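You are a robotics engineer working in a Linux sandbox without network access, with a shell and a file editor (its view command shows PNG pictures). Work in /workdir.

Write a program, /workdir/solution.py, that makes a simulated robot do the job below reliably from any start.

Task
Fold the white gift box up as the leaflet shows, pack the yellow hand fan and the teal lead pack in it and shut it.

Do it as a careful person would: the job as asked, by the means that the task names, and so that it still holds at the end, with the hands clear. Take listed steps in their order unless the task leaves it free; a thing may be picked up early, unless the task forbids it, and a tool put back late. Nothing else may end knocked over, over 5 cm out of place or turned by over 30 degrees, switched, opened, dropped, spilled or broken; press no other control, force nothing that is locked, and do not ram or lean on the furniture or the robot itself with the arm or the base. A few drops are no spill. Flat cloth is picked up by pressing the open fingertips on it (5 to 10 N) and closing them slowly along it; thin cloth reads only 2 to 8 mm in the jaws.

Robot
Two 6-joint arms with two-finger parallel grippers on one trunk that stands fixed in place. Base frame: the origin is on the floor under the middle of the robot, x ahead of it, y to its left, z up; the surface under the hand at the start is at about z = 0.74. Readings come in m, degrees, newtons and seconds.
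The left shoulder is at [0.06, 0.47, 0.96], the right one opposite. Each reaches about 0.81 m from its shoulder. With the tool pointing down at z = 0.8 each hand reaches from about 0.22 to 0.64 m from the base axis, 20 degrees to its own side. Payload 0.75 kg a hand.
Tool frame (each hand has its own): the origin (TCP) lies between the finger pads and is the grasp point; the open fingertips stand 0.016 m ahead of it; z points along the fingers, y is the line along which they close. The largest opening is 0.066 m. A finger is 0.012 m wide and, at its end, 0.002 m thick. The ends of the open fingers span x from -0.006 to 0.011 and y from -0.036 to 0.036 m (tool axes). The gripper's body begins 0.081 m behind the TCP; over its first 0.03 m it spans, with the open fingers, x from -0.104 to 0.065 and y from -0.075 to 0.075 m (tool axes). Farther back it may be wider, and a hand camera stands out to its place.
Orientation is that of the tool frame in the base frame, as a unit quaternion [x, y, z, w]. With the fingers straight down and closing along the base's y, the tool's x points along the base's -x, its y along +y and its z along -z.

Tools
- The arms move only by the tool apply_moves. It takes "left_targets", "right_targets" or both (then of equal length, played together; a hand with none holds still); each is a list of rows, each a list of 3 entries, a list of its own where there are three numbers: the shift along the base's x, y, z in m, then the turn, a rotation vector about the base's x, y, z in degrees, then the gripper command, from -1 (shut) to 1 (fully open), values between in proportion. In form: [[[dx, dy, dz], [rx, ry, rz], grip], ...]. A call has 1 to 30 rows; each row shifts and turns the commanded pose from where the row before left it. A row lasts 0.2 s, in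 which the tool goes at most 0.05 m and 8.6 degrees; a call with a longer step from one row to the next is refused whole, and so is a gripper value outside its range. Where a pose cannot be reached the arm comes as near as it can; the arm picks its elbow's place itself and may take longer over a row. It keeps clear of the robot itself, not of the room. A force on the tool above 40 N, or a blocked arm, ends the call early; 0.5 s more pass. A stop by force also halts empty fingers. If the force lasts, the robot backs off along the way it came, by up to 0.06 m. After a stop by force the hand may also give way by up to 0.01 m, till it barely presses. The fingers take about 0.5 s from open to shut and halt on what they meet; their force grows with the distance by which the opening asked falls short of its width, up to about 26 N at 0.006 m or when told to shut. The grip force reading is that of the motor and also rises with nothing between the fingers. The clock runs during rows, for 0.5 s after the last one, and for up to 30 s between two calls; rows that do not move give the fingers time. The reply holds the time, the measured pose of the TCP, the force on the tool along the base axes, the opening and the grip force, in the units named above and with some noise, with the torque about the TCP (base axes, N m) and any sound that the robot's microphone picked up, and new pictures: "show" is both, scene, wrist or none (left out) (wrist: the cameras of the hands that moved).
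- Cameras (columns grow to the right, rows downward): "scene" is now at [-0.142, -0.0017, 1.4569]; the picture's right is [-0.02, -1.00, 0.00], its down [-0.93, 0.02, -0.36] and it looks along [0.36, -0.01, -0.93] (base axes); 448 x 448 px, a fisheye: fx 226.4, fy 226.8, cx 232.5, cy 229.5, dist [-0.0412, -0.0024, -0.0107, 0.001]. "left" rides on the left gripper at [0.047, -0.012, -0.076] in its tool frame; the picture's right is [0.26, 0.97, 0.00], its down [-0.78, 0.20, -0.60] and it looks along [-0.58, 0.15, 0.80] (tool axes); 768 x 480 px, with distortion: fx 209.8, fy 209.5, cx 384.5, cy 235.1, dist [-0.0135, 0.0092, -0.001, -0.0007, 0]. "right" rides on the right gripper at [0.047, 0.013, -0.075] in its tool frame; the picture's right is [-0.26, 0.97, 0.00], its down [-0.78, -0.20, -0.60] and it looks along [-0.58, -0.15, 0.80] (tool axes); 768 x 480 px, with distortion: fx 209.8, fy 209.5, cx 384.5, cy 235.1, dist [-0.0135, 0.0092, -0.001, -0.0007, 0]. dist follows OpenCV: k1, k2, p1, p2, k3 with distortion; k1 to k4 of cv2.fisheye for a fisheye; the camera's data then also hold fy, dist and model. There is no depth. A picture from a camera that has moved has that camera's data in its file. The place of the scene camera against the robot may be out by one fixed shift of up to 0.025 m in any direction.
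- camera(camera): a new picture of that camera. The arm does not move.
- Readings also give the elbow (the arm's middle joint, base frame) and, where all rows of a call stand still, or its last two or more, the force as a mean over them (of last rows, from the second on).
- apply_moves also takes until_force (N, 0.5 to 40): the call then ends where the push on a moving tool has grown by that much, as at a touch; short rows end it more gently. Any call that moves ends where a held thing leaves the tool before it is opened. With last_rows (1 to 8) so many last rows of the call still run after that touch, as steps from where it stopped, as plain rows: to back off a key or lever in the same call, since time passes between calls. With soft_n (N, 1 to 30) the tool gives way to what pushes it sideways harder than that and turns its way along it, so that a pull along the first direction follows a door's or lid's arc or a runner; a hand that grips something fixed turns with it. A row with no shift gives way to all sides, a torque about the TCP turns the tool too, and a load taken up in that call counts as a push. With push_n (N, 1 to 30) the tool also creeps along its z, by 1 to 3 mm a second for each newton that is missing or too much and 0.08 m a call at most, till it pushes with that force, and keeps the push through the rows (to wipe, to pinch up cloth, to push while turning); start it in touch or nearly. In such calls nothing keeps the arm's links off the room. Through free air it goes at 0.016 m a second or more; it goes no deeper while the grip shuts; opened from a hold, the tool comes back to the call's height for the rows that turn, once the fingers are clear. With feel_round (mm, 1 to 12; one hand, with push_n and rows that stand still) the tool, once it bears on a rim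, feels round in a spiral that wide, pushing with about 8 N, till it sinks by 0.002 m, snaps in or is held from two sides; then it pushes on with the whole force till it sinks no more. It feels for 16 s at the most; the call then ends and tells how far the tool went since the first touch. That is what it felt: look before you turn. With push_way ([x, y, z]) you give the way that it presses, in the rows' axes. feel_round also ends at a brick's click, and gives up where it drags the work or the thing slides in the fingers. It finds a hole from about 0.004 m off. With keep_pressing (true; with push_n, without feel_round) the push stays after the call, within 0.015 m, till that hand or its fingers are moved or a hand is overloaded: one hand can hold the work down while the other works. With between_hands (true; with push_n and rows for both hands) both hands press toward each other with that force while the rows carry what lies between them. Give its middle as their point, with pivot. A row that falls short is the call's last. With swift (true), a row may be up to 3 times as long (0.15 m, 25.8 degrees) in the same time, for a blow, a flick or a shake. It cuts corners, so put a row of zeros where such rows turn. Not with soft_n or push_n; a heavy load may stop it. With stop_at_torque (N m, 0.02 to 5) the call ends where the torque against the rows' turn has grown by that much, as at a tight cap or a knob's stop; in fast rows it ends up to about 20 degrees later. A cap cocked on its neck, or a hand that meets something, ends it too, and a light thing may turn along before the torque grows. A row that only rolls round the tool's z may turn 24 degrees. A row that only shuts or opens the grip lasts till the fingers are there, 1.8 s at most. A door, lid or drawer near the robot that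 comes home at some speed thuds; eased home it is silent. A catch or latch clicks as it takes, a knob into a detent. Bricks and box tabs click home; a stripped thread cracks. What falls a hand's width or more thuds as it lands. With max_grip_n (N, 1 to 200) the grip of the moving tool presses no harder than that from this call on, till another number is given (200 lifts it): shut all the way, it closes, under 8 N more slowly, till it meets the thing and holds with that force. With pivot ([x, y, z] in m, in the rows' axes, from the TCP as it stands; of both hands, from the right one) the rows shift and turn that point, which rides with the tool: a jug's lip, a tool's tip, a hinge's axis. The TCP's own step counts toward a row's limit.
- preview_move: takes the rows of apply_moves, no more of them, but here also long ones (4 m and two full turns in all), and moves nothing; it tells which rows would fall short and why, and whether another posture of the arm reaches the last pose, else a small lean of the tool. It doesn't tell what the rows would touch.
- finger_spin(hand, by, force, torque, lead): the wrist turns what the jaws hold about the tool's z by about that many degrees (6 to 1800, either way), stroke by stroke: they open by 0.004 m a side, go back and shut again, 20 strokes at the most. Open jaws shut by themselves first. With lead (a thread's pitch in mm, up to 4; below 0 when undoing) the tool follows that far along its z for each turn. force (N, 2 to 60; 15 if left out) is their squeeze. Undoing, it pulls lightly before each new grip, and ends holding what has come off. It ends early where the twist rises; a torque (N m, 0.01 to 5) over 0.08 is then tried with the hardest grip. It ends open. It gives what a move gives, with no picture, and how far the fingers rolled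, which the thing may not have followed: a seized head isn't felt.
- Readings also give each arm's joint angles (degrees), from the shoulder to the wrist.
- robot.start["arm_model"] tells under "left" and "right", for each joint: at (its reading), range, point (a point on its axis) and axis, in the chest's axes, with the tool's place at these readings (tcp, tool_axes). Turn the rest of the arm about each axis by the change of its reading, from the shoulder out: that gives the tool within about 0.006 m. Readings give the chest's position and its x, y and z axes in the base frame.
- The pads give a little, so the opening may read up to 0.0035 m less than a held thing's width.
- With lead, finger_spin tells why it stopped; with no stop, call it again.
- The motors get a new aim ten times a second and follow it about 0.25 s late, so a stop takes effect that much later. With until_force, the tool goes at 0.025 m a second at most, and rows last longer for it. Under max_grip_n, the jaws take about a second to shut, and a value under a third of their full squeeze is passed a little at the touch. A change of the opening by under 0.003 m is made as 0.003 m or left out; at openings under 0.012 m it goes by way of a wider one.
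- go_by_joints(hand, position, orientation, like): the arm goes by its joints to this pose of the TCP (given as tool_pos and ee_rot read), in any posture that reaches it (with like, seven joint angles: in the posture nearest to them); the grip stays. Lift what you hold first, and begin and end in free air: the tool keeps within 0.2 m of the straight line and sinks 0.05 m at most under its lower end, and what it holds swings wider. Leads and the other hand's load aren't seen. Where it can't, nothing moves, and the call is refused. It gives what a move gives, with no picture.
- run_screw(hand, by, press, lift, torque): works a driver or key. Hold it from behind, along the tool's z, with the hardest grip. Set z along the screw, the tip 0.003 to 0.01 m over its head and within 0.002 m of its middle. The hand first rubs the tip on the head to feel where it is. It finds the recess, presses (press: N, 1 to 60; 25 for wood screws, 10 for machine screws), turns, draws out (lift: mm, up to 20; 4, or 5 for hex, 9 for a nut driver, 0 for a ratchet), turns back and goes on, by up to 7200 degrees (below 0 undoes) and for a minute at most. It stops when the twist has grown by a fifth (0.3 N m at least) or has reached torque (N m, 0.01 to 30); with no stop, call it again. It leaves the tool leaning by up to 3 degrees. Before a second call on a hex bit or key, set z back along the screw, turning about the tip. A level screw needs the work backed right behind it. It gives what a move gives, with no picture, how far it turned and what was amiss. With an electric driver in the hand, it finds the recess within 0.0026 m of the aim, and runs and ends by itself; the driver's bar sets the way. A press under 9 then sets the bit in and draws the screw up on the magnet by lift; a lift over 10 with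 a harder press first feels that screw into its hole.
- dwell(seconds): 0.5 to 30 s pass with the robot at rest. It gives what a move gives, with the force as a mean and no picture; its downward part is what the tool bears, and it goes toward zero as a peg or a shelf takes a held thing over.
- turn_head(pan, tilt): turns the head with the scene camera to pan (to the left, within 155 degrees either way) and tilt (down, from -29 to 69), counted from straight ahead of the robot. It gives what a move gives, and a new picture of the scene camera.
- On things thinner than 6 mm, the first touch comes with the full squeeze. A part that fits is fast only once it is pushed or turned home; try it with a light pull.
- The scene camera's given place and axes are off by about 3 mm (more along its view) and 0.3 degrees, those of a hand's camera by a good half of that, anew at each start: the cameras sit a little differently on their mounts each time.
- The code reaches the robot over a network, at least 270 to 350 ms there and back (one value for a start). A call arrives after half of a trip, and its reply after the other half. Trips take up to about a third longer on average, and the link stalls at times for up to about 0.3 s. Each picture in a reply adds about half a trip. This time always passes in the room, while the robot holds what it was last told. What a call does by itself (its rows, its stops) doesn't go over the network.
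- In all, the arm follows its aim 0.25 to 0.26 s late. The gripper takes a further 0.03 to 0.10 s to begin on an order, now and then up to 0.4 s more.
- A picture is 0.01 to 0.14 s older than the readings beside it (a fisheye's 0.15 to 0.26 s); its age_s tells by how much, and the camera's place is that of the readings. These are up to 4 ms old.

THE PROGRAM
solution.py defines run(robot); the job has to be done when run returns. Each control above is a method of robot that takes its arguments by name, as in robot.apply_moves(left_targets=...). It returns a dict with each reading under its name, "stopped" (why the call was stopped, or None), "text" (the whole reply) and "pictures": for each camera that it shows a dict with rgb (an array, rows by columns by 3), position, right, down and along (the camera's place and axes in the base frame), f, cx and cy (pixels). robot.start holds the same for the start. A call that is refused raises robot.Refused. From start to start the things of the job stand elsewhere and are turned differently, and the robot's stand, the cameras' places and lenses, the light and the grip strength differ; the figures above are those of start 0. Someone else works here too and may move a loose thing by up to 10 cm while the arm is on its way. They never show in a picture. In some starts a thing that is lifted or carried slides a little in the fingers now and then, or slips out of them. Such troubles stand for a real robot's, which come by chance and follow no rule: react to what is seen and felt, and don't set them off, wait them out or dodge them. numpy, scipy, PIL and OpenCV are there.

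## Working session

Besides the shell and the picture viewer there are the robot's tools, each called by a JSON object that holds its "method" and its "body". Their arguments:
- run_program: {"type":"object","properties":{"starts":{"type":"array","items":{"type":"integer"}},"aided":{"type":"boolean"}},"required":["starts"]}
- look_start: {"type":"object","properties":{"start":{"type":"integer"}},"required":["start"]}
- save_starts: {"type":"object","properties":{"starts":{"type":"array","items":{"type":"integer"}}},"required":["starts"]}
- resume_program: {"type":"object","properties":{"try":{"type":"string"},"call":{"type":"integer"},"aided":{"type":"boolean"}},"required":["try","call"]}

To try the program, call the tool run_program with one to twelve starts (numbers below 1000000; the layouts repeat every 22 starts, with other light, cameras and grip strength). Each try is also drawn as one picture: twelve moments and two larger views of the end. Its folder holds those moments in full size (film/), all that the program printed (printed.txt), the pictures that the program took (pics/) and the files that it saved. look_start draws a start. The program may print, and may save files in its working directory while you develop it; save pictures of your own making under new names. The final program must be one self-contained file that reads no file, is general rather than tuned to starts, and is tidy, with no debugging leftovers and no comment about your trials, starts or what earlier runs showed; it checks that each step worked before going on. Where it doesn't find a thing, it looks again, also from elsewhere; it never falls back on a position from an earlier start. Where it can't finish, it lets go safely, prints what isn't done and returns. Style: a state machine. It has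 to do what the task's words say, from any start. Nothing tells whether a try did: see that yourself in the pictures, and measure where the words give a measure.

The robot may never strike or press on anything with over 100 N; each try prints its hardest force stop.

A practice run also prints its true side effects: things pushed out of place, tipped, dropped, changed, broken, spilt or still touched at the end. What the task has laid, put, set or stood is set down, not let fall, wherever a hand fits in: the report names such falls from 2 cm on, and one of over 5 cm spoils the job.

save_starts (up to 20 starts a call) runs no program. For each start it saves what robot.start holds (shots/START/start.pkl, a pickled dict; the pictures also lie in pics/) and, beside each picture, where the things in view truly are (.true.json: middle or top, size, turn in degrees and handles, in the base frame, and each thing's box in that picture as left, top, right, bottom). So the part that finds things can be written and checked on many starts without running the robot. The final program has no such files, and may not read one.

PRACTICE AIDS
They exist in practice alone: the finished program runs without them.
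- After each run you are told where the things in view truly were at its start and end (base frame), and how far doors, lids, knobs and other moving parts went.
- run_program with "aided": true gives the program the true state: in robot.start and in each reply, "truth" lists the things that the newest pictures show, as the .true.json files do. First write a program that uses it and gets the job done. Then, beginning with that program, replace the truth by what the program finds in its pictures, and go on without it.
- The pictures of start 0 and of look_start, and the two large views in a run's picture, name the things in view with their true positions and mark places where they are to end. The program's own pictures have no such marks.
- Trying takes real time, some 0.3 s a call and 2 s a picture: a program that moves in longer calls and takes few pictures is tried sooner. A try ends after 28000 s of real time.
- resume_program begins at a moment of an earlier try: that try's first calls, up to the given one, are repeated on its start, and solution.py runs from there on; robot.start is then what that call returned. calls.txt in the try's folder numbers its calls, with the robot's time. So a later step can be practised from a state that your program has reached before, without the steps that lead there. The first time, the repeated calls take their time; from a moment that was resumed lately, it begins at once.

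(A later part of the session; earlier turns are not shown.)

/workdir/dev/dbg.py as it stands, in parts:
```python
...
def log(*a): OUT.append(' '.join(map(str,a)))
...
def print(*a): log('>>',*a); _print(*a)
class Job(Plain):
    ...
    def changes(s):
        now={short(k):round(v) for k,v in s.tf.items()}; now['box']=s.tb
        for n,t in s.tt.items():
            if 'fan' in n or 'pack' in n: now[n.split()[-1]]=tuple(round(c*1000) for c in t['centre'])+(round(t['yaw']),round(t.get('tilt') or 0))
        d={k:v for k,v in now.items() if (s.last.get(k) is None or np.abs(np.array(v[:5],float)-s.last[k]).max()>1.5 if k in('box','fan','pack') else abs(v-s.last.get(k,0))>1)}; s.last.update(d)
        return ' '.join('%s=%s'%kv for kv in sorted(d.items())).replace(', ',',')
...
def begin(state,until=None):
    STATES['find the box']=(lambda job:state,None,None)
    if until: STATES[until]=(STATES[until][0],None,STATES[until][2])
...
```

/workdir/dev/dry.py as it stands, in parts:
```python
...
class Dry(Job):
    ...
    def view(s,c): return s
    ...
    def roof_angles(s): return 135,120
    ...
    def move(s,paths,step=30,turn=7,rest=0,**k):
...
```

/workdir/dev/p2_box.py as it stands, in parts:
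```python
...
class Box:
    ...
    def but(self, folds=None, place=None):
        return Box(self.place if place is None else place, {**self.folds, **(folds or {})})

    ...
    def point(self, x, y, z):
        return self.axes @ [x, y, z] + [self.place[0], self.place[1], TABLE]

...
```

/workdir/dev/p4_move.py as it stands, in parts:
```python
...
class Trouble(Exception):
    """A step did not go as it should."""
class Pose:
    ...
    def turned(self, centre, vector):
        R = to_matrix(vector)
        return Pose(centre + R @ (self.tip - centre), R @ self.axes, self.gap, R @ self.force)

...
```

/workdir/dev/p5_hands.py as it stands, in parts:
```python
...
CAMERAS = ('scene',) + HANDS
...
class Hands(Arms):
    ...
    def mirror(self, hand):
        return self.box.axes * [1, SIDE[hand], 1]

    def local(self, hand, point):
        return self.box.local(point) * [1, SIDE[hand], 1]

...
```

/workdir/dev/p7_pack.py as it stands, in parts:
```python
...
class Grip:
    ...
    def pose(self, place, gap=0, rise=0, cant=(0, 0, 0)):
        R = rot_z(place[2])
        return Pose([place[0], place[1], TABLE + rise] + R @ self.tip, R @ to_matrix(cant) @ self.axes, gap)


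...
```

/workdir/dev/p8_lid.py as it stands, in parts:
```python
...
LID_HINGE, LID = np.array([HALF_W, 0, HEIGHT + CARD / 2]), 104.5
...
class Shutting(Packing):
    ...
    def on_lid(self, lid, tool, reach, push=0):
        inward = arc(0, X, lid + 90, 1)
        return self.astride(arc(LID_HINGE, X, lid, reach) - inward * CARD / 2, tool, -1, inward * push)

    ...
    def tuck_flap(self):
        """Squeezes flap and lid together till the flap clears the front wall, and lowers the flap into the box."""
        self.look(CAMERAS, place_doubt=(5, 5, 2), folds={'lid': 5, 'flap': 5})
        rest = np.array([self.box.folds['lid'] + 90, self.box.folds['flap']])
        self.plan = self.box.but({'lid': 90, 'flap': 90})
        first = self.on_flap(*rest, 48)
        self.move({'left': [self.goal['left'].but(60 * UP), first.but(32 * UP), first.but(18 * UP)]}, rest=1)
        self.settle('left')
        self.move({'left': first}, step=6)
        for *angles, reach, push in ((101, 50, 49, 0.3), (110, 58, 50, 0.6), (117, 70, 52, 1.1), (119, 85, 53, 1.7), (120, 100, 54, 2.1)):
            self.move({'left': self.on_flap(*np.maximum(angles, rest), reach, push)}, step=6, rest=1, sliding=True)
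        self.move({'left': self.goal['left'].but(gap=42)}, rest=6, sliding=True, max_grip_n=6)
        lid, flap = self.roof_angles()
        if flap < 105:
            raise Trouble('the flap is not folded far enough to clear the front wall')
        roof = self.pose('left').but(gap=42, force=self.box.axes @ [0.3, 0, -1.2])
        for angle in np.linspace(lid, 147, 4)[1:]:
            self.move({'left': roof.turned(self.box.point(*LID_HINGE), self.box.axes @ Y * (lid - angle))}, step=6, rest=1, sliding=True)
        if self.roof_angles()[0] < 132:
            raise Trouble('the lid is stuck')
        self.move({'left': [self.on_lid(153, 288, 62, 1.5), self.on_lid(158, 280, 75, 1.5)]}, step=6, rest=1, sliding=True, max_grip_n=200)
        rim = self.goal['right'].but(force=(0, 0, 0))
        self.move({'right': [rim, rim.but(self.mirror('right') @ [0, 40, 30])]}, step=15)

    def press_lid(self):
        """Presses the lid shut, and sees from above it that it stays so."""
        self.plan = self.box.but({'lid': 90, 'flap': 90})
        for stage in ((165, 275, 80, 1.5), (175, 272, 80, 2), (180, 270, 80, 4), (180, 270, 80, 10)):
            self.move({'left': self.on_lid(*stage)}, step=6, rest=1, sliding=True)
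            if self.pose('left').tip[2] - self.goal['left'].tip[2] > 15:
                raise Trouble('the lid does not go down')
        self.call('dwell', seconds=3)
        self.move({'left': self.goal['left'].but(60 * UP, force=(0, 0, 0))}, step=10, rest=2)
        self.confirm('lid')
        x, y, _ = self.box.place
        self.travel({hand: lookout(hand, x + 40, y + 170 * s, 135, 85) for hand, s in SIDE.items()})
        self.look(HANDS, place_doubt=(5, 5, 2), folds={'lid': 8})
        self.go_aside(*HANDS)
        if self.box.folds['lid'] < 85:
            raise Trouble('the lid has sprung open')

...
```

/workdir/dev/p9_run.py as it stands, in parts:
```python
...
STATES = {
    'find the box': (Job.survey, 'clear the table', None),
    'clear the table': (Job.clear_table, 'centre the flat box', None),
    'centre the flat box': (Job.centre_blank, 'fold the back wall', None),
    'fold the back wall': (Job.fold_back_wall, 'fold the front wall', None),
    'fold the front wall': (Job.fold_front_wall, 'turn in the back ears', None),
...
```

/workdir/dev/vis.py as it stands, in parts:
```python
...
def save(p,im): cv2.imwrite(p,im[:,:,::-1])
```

```bash
cd /workdir && ls runs/076_start42/pics | grep png | tr '\n' ' '; cat dev/state.py
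```

```text
000_left.png 000_right.png 000_scene.png 003_scene.png 004_left.png 004_right.png 005_left.png 005_right.png 007_left.png 007_right.png 008_left.png 008_right.png 011_scene.png 012_left.png 013_right.png 016_right.png 018_right.png 020_right.png 034_scene.png 035_left.png 036_right.png 039_left.png 041_left.png 058_right.png 085_left.png 090_left.png 136_left.png 137_right.png 140_right.png 163_left.png 164_right.png 176_left.png 177_right.png 188_left.png 189_right.png 196_left.png 197_right.png 201_left.png 224_right.png 247_left.png 248_right.png 251_right.png 282_left.png 283_right.png 285_right.png 287_right.png 303_left.png 304_right.png 306_left.png 308_left.png 322_left.png 323_right.png 329_scene.png 330_left.png 343_scene.png 344_left.png 345_right.png 365_scene.png 366_left.png 367_right.png 370_scene.png 371_left.png 372_right.png 390_scene.png 391_left.png 392_right.png 395_scene.png 396_left.png 397_right.png 416_scene.png 417_left.png 418_right.png 422_scene.png 423_left.png 424_right.png import sys,pickle,glob,base64
L=pickle.load(open(sorted(glob.glob(f'/workdir/runs/{sys.argv[1]}*'))[-1]+'/log.pkl','rb'))
l=[l for l in L if l['n']==int(sys.argv[2])][0]
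open('/workdir/dev/st.py','w').write('STATE=(%r,%d)\n'%(base64.b64encode(l['state']),l['n'])); print(l['tag'],l['r']['time_s'])
```

```bash
cd /workdir && python3 -c "
from PIL import Image
ims=[Image.open('runs/076_start42/'+p) for p in ('film/11_882s.png','pics/366_left.png','pics/367_right.png','pics/372_right.png')]
print([i.size for i in ims])
W=Image.new('RGB',(1400,900))
for k,i in enumerate(ims):
    if k: i=i.crop((150,40,620,340))
    i=i.resize((700,int(700*i.size[1]/i.size[0])),Image.LANCZOS); W.paste(i.crop((0,0,700,450)),((k%2)*700,(k//2)*450))
W.save('v.png')"; cat dev/viewer.py | head -60
```

```text
[(640, 400), (768, 480), (768, 480), (768, 480)]
import os,pickle,sys
D=os.path.dirname(os.path.abspath(__file__))
if 'Pose' not in globals():
    for f in('p1_arm','p2_box','p3_see','p3t_things','p4_move'): exec(open(f'{D}/{f}.py').read())
from scipy.spatial import ConvexHull
def cub(x,y,z): return np.array([[a,b,c] for a in x for b in y for c in z],float)
def parts(gap):
    P={}
    for s in(1,-1):
        P['f%+d'%s]=np.vstack([cub((-3.5,8.5),(0,2),(16,)),cub((-32,32),(5,26),(-50,)),cub((-25,25),(5,22),(-78,))])*[1,s,1]+[0,s*gap/2,0]
    P['rail']=cub((-33,28),(-75,75),(-78,-101)); P['cam']=cub((28,65),(-25,25),(-72,-95)); P['d405']=cub((-104,-33),(-22,22),(-88,-135)); P['body']=cub((-30,30),(-30,30),(-101,-200))
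    return P
def hand_solids(pose,hand=None):
    p=pose.tip-pose.axes@TIP; S={k:v@pose.axes.T+p for k,v in parts(pose.gap).items()}
    if hand:
        q=pose.joints(hand,np.array([50,30,90,0,60,0]))
        if q is not None:
            e,w,R,ax=chain(hand,q); c=cub((-25,25),(-25,25),(-25,25)); S['fore']=np.vstack([c+e,c+w])
    return S
def box_solids(box):
    return {n:np.vstack([np.c_[PANELS[n][3],np.full(len(PANELS[n][3]),z)] for z in(-.75,.75)])@R.T+t for n,(R,t) in box.frames().items()}
def dist(A,B):
    """GJK-like (Frank-Wolfe) distance between convex point sets; 0 when they overlap"""
    x=A.mean(0)-B.mean(0); S=[]
    from scipy.optimize import nnls
    for i in range(30):
        s=A[np.argmin(A@x)]-B[np.argmax(B@x)]
        if x@x-x@s<1e-2*max(np.linalg.norm(x),1e-3): break
        S.append(s); M=np.array(S).T; w,_=nnls(np.vstack([M,np.full(len(S),1e4)]),np.r_[0,0,0,1e4]); x=M@w/w.sum(); S=[a for a,b in zip(S,w) if b>0]
        if x@x<1e-4: return 0.
    return float(np.linalg.norm(x))
def near(A,B,lim=6):
    out=[]
    for a,P in A.items():
        for b,Q in B.items():
            if ((P.min(0)-Q.max(0)>lim)|(Q.min(0)-P.max(0)>lim)).any(): continue
            d=dist(P,Q)
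            if d<lim: out.append((a,b,round(d,1)))
    return out
JOINT_MIN = np.array([-175, -104, 14, -175, -105, -175]); JOINT_MAX = np.array([175, 70, 178, 175, 126, 175])
ROOM={'table':cub((100,800),(-700,700),(700,740)),'plate':cub((-100,180),(-600,600),(810,830))}
def draw(box,poses,eye,centre=None,size=(330,300),scale=0.8,text=''):
    eye=unit(eye); r=unit(np.cross(UP if abs(eye[2])<.99 else [1,0,0],eye)); u=np.cross(eye,r); c=box.point(20,0,80) if centre is None else centre
    im=np.full((size[1],size[0],3),(60,110,60),np.uint8); Z=np.full(im.shape[:2],-1e9)
    S=[(v,(255,255,255) if 'ear' not in n and 'wing' not in n else (200,220,255)) for n,v in box_solids(box).items() if not(os.environ.get('CUT') and (os.environ['CUT'] in n))]+[(cub((100,180),(-300,300),(810,830)),(60,60,60))]
    for h,p in poses.items(): S+=[(v,((230,120,90) if h=='left' else (90,120,230)) if k[0]=='f' and k!='fore' else (130,130,140)) for k,v in hand_solids(p,h).items() if not os.environ.get('FO') or (k[0]=='f' and k!='fore' and h[0] in os.environ['FO'])]
    for v,col in S:
        H=ConvexHull(v,qhull_options='QJ'); q=np.c_[size[0]/2+(v-c)@r*scale,size[1]/2-(v-c)@u*scale,(v-c)@eye]
        for t,e in zip(H.simplices,H.equations):
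            if e[:3]@eye<=1e-3: continue
            m=np.zeros(im.shape[:2],np.uint8); cv2.fillConvexPoly(m,np.round(q[t,:2]*8).astype(np.int32),1,shift=3); yy,xx=np.nonzero(m)
            if not len(yy): continue
            try: k=np.linalg.solve(np.c_[q[t,:2],np.ones(3)],q[t,2])
            except Exception: continue
            z=np.clip(k[0]*xx+k[1]*yy+k[2],q[t,2].min(),q[t,2].max()); ok=z>Z[yy,xx]; Z[yy[ok],xx[ok]]=z[ok]
            im[yy[ok],xx[ok]]=np.array(col)*(0.62+0.38*(e[:3]@unit(eye+0.7*u+0.4*r)))
    cv2.putText(im,text,(3,12),0,.4,(255,255,0)); return im
def sheet(ims,cols,name='/workdir/v.png'):
    ims=ims+[np.zeros_like(ims[0])]*(-len(ims)%cols)
    cv2.imwrite(name,np.vstack([np.hstack(ims[i:i+cols]) for i in range(0,len(ims),cols)])[...,::-1])
```

View /workdir/v.png

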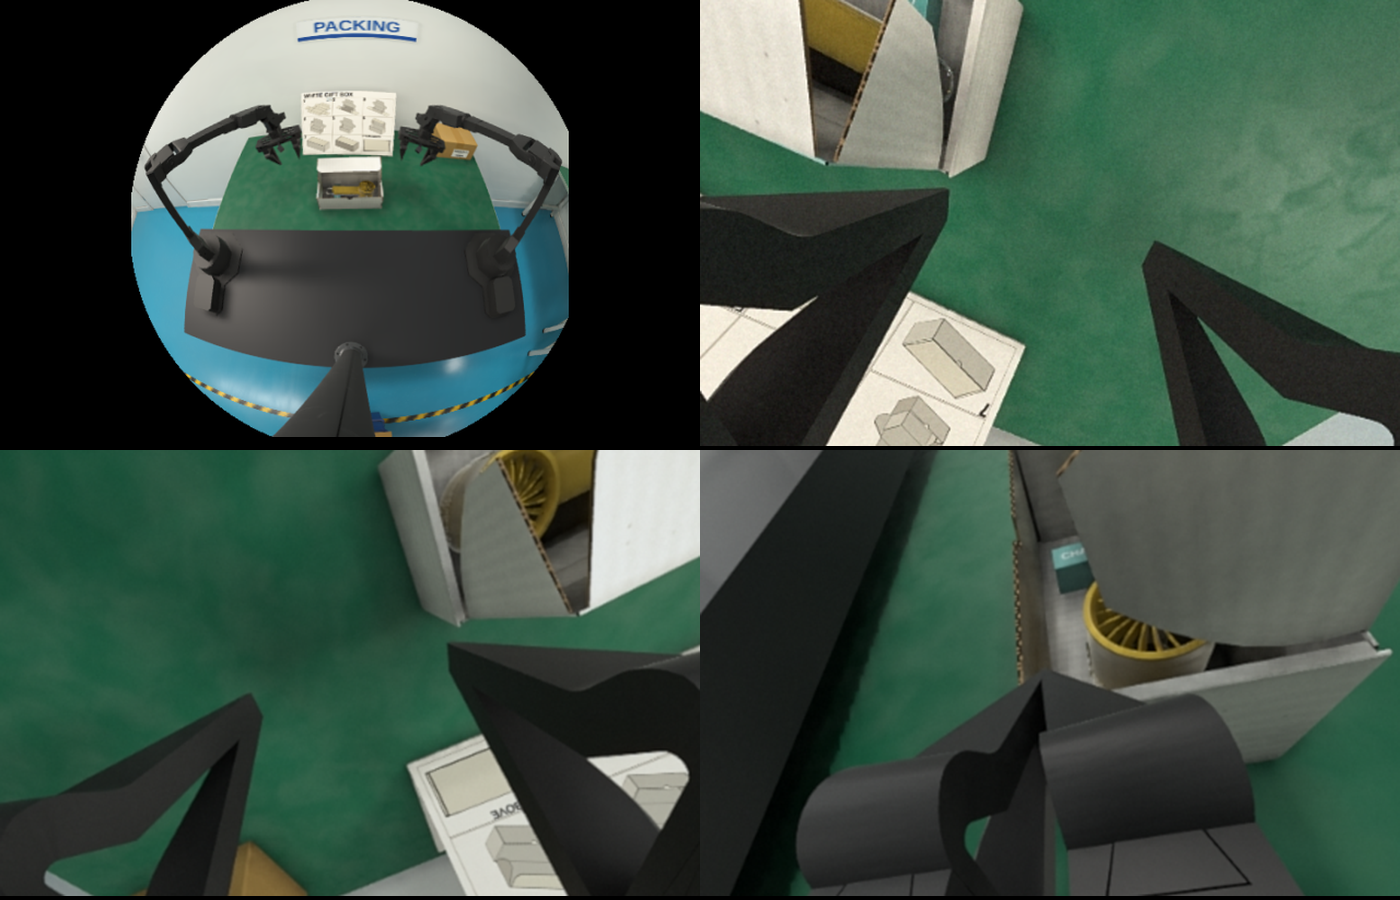

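```bash
cd /workdir && cat > dev/b2.py <<'E'
def body(m):
    for c in CAMERAS: m.view(c)
    log(m.changes())
    log('holder', m.local('right', m.pose('right').tip))
    rim = m.goal['right'].but(force=(0, 0, 0))
    m.move({'right': [rim, rim.but(m.mirror('right') @ [0, 40, 30])]}, step=15, rest=4)
    for c in CAMERAS: m.view(c)
    log(m.changes())
    m.roof_angles()
    STATES['find the box']=(lambda job:None,None,None)
E
./mr b2 076_start42 312
```

```text
tuck_flap 725.7
```

{"method": "resume_program", "body": {"try": "076_start42", "call": 312, "aided": true}}

```text
start 42: the program ran to its end; ended at 732 s after 7 calls; force stops 0; side effects: gift box lid is still touched; gift box flap is still touched; picture: runs/077_start42/film.png
truly, at the start (base frame, m): white gift box middle [0.282, -0.07, 0.741], turned -114.0 degrees; yellow hand fan middle [0.406, 0.406, 0.774], turned -71.0 degrees; white gift box inside top [0.285, -0.072, 0.742], turned -114.0 degrees; teal lead pack middle [0.278, -0.391, 0.751], turned -70.0 degrees; white gift box left wall top middle [0.361, 0.109, 0.741], turned to 0.0 degrees (shut 90.0, open 0.0); white gift box left inner wall middle [0.377, 0.145, 0.741], turned to 0.0 degrees (shut 90.0, open 0.0); white gift box left outer wall middle [0.345, 0.073, 0.741], turned to -0.0 degrees (shut 90.0, open 0.0); white gift box left front ear middle [0.257, 0.094, 0.741], turned to -0.0 degrees (shut 90.0, open 0.0); white gift box left back ear middle [0.42, 0.022, 0.741], turned to 0.0 degrees (shut 90.0, open 0.0); white gift box back wall middle [0.365, -0.107, 0.741], turned to -0.0 degrees (shut 90.0, open 0.0); white gift box right back ear middle [0.307, -0.234, 0.741], turned to 0.0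 degrees (shut 90.0, open 0.0); white gift box right outer wall middle [0.219, -0.213, 0.741], turned to -0.0 degrees (shut 90.0, open 0.0); white gift box lid middle [0.447, -0.143, 0.741], turned to -0.0 degrees (shut 90.0, open 0.0); white gift box right lid wing middle [0.391, -0.27, 0.741], turned to 0.0 degrees (shut 90.0, open 0.0); white gift box right wall top middle [0.202, -0.249, 0.741], turned to 0.0 degrees (shut 90.0, open 0.0); white gift box front wall middle [0.199, -0.033, 0.741], turned to -0.0 degrees (shut 90.0, open 0.0)
truly, at the end (base frame, m): white gift box middle [0.385, 0.004, 0.741], turned -90.0 degrees; yellow hand fan middle [0.39, 0.004, 0.786], turned 88.0 degrees; white gift box inside top [0.389, 0.004, 0.742], turned -90.0 degrees; teal lead pack middle [0.391, 0.056, 0.753], turned 1.0 degrees; white gift box tuck flap middle [0.356, 0.004, 0.855], turned to 123.4 degrees (shut 90.0, open 0.0); white gift box lid middle [0.4, 0.004, 0.853], turned to 44.4 degrees (shut 90.0, open 0.0); white gift box right lid wing middle [0.38, -0.105, 0.833], turned to 90.8 degrees (shut 90.0, open 0.0); white gift box right wall top middle [0.385, -0.112, 0.816], turned to 93.8 degrees (shut 90.0, open 0.0); white gift box right front ear middle [0.355, -0.112, 0.777], turned to 89.5 degrees (shut 90.0, open 0.0); white gift box front wall middle [0.331, 0.004, 0.778], turned to 89.6 degrees (shut 90.0, open 0.0); white gift box right outer wall middle [0.385, -0.114, 0.779], turned to 89.7 degrees (shut 90.0, open 0.0); white gift box right inner wall middle [0.385, -0.109, 0.779], turned to 86.5 degrees (shut 90.0, open 0.0); white gift box back wall middle [0.438, 0.004, 0.779], turned to 91.0 degrees (shut 90.0, open 0.0); white gift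 box left lid wing middle [0.38, 0.113, 0.833], turned to 92.8 degrees (shut 90.0, open 0.0); white gift box left wall top middle [0.385, 0.121, 0.816], turned to 88.2 degrees (shut 90.0, open 0.0); white gift box left inner wall middle [0.385, 0.118, 0.779], turned to 91.2 degrees (shut 90.0, open 0.0)
truly, parts that move: white gift box left wall top turns from 90 (shut) to 0 (open) degrees: 0 at the start, -1.5 to 95.7 on the way, 88.2 at the end; white gift box left inner wall turns from 90 (shut) to 0 (open) degrees: 0 at the start, -0.4 to 107.3 on the way, 91.2 at the end; white gift box left outer wall turns from 90 (shut) to 0 (open) degrees: -0 at the start, -0.2 to 90.3 on the way, 89.6 at the end; white gift box left front ear turns from 90 (shut) to 0 (open) degrees: -0 at the start, -75.6 to 165.9 on the way, 89.5 at the end; white gift box left back ear turns from 90 (shut) to 0 (open) degrees: 0 at the start, -71.1 to 153.6 on the way, 89.5 at the end; white gift box back wall turns from 90 (shut) to 0 (open) degrees: -0 at the start, -0 to 164.6 on the way, 91 at the end; white gift box right back ear turns from 90 (shut) to 0 (open) degrees: 0 at the start, -71.1 to 153.5 on the way, 89.5 at the end; white gift box right outer wall turns from 90 (shut) to 0 (open) degrees: -0 at the start, -0 to 90.3 on the way, 89.7 at the end
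Done: the box is folded, packed and shut.
n319 real 13 (385, 4, 0.0, 0) lid=44
```

```bash
cd /workdir && cat runs/077_start42/dbg.txt; ls runs/077_start42/pics; python3 -c "
from PIL import Image
import glob
fs=sorted(glob.glob('runs/077_start42/pics/*.png'))[-6:]
W=Image.new('RGB',(1500,800))
for k,f in enumerate(fs):
    i=Image.open(f)
    i=i.crop((170,110,300,215)) if 'scene' in f else i.crop((184,0,584,320))
    W.paste(i.resize((500,400),Image.LANCZOS),((k%3)*500,(k//3)*400))
W.save('v.png')"
```

```text
holder [-45.8 107.9  77.6]
#316  r e[ 0 -1  0] | back=91 flap=124 lid=44

  . roof 135 126
>> Done: the box is folded, packed and shut.
364_scene.json
364_scene.png
365_left.json
365_left.png
366_right.json
366_right.png
368_scene.json
368_scene.png
369_left.json
369_left.png
370_right.json
370_right.png
```

View /workdir/v.png

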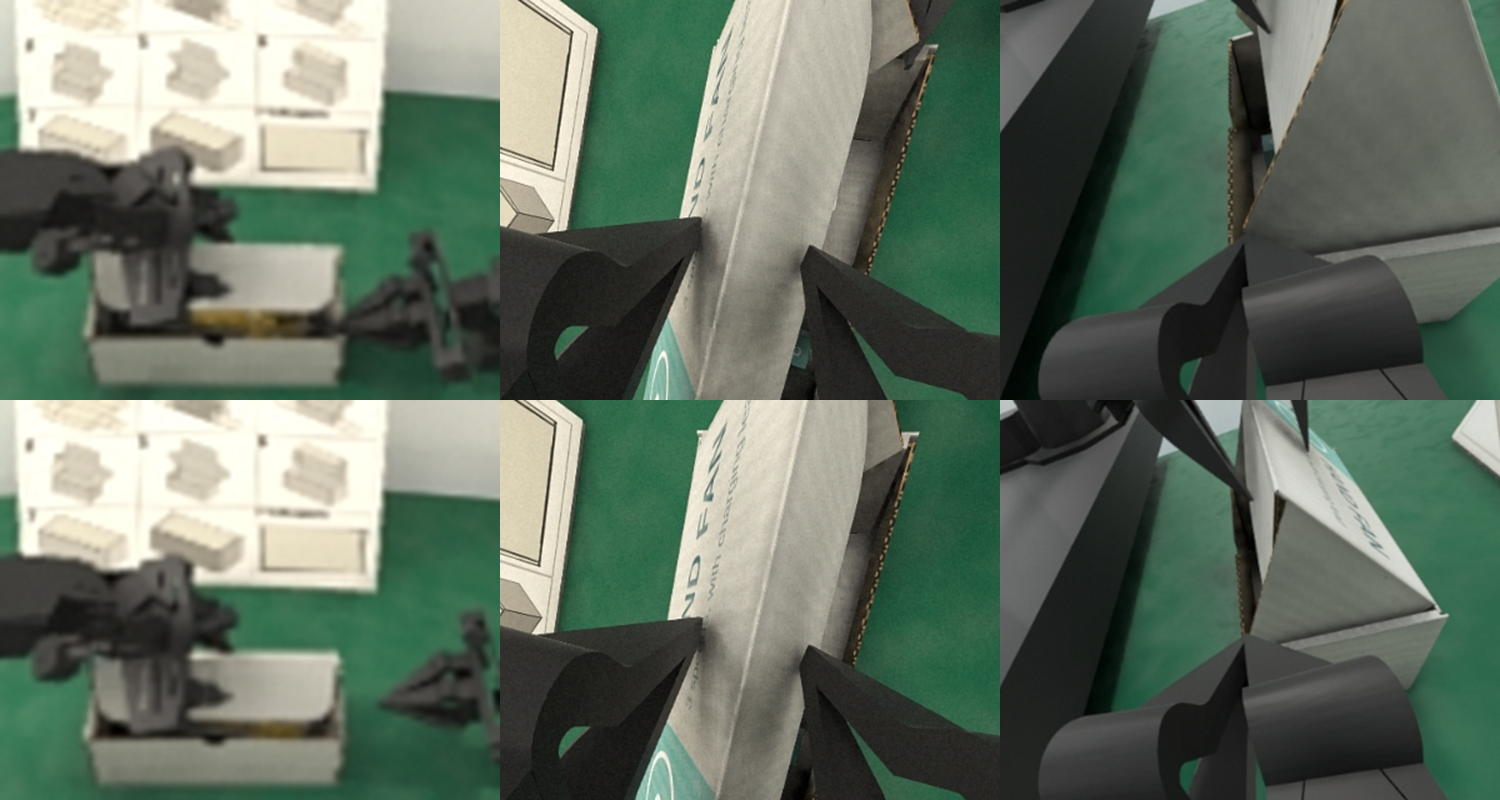

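```bash
cd /workdir && python3 - <<'E'
import re
p='dev/p8_lid.py'; s=open(p).read()
old=s[s.index("        roof = self.pose('left').but(gap=42, force"):s.index("    def press_lid")]
new='''        roof = self.pose('left').but(gap=42, force=self.box.axes @ [0.3, 0, -1.2])
        rim = self.goal['right'].but(force=(0, 0, 0))
        self.move({'right': [rim, rim.but(self.mirror('right') @ [0, 40, 30])]}, step=15)
        for angle in np.linspace(lid, 147, 4)[1:]:
            self.move({'left': roof.turned(self.box.point(*LID_HINGE), self.box.axes @ Y * (lid - angle))}, step=6, rest=1, sliding=True)
        if self.roof_angles()[0] < 132:
            raise Trouble('the lid is stuck')
        self.move({'left': [self.on_lid(153, 288, 62, 1.5), self.on_lid(158, 280, 75, 1.5)]}, step=6, rest=1, sliding=True, max_grip_n=200)

'''
open(p,'w').write(s.replace(old,new))
E
cat > dev/b2.py <<'E'
def body(m):
    begin('tuck the flap in')
E
./mr b2 076_start42 297
```

```text
swing_lid 699.2
```

{"method": "resume_program", "body": {"try": "076_start42", "call": 297, "aided": true}}

```text
start 42: the program ran to its end; ended at 760 s after 31 calls; force stops 0; side effects: none; picture: runs/078_start42/film.png
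truly, at the start (base frame, m): white gift box middle [0.282, -0.07, 0.741], turned -114.0 degrees; yellow hand fan middle [0.406, 0.406, 0.774], turned -71.0 degrees; white gift box inside top [0.285, -0.072, 0.742], turned -114.0 degrees; teal lead pack middle [0.278, -0.391, 0.751], turned -70.0 degrees; white gift box left wall top middle [0.361, 0.109, 0.741], turned to 0.0 degrees (shut 90.0, open 0.0); white gift box left inner wall middle [0.377, 0.145, 0.741], turned to 0.0 degrees (shut 90.0, open 0.0); white gift box left outer wall middle [0.345, 0.073, 0.741], turned to -0.0 degrees (shut 90.0, open 0.0); white gift box left front ear middle [0.257, 0.094, 0.741], turned to -0.0 degrees (shut 90.0, open 0.0); white gift box left back ear middle [0.42, 0.022, 0.741], turned to 0.0 degrees (shut 90.0, open 0.0); white gift box back wall middle [0.365, -0.107, 0.741], turned to -0.0 degrees (shut 90.0, open 0.0); white gift box right back ear middle [0.307, -0.234, 0.741], turned to 0.0 degrees (shut 90.0, open 0.0); white gift box right outer wall middle [0.219, -0.213, 0.741], turned to -0.0 degrees (shut 90.0, open 0.0); white gift box lid middle [0.447, -0.143, 0.741], turned to -0.0 degrees (shut 90.0, open 0.0); white gift box right lid wing middle [0.391, -0.27, 0.741], turned to 0.0 degrees (shut 90.0, open 0.0); white gift box right wall top middle [0.202, -0.249, 0.741], turned to 0.0 degrees (shut 90.0, open 0.0); white gift box front wall middle [0.199, -0.033, 0.741], turned to -0.0 degrees (shut 90.0, open 0.0)
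truly, at the end (base frame, m): white gift box left wall top middle [0.392, 0.122, 0.816], turned to 88.2 degrees (shut 90.0, open 0.0); white gift box right wall top middle [0.39, -0.111, 0.816], turned to 93.1 degrees (shut 90.0, open 0.0); white gift box left lid wing middle [0.393, 0.114, 0.786], turned to 92.7 degrees (shut 90.0, open 0.0); white gift box left outer wall middle [0.392, 0.124, 0.779], turned to 89.7 degrees (shut 90.0, open 0.0); white gift box right lid wing middle [0.391, -0.104, 0.786], turned to 90.7 degrees (shut 90.0, open 0.0); white gift box left inner wall middle [0.392, 0.119, 0.779], turned to 91.2 degrees (shut 90.0, open 0.0); white gift box right outer wall middle [0.39, -0.113, 0.779], turned to 89.7 degrees (shut 90.0, open 0.0); white gift box right inner wall middle [0.39, -0.108, 0.779], turned to 86.9 degrees (shut 90.0, open 0.0); white gift box lid middle [0.391, 0.005, 0.814], turned to 91.4 degrees (shut 90.0, open 0.0); white gift box back wall middle [0.444, 0.005, 0.779], turned to 90.8 degrees (shut 90.0, open 0.0); white gift box front wall middle [0.337, 0.006, 0.778], turned to 89.4 degrees (shut 90.0, open 0.0); gift box leaflet middle [0.711, 0.029, 0.873], turned -92.0 degrees; manual carton middle [0.7, -0.5, 0.795], turned -88.0 degrees
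truly, parts that move: white gift box left wall top turns from 90 (shut) to 0 (open) degrees: 0 at the start, -1.5 to 95.7 on the way, 88.2 at the end; white gift box left inner wall turns from 90 (shut) to 0 (open) degrees: 0 at the start, -0.4 to 107.3 on the way, 91.2 at the end; white gift box left outer wall turns from 90 (shut) to 0 (open) degrees: -0 at the start, -0.2 to 90.3 on the way, 89.7 at the end; white gift box left front ear turns from 90 (shut) to 0 (open) degrees: -0 at the start, -75.6 to 165.9 on the way, 89.5 at the end; white gift box left back ear turns from 90 (shut) to 0 (open) degrees: 0 at the start, -71.1 to 153.6 on the way, 89.5 at the end; white gift box back wall turns from 90 (shut) to 0 (open) degrees: -0 at the start, -0 to 164.6 on the way, 90.8 at the end; white gift box right back ear turns from 90 (shut) to 0 (open) degrees: 0 at the start, -71.1 to 153.5 on the way, 89.5 at the end; white gift box right outer wall turns from 90 (shut) to 0 (open) degrees: -0 at the start, -0 to 90.3 on the way, 89.7 at the end
Done: the box is folded, packed and shut.
n328 real 59 (391, 5, 0.0, 0) lid=91
```

```bash
cd /workdir && cat runs/078_start42/dbg.txt | cut -c1-200
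```

```text
== tuck the flap in 297 t699
  look(306) 300 t699 [379.   0.  -1.] err [-2.8 -0.2 -1.3] lid=8/9 flap=51/46 lw=90/93 rw=90/91
#301 tuck_flap l e[ 0  0 -4] | 
#302 settle<tuck_flap l e[ 0  2 -1] | 
#303 tuck_flap l e[ 1 -2 -1] | flap=48
#304 tuck_flap l e[ 0 -1  0] | lid=13
#305 tuck_flap l e[ 0 -1 -1] | lid=25
#306 tuck_flap l e[2 1 0] | flap=52 lid=35
#307 tuck_flap l e[ 4  2 -2] | flap=74 lid=38
#308 tuck_flap l e[ 5  4 -4] | back=88 flap=96 lid=43 rw=93
#309 tuck_flap l e[ 8  4 -4] | back=86 flap=113 lid=40 rw=91
  . roof 122 123
#310 tuck_flap r e[-1 -2  0] | 
#311 tuck_flap l e[2 1 0] | flap=115 lid=48
#312 tuck_flap l e[2 0 1] | lid=54
#313 tuck_flap l e[4 2 0] | back=89 box=(391,5,0.0,0) fan=(395,5,786,87,11) flap=113 lid=60 pack=(396,57,753,0,0)
  . roof 145 128
#314 tuck_flap l e[-3  1 -3] | back=91 flap=104 lid=71
== press the lid shut 314 t730
#315 press_lid l e[-1  1 -5] | flap=100 lid=78
#316 press_lid l e[-2  2 -5] | flap=92 lid=87
#317 press_lid l e[-1  3 -5] | flap=88 lid=91
#318 press_lid l e[-1  4 -5] | 
#320 press_lid l e[ 1  1 -1] | 
  insp(323+6394* 323+6385 321+6408) 323 t746 [388.   1.  -1.] err [ 0.4 -0.7 -0.7] lid=77/91 flap=90/88 lw=90/93 rw=90/91
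  look(329) 327 t755 [388.   1.  -1.] err [ 0.9 -0.5 -0.9] lid=87/91 flap=90/88 lw=90/93 rw=90/91
>> Done: the box is folded, packed and shut.
```

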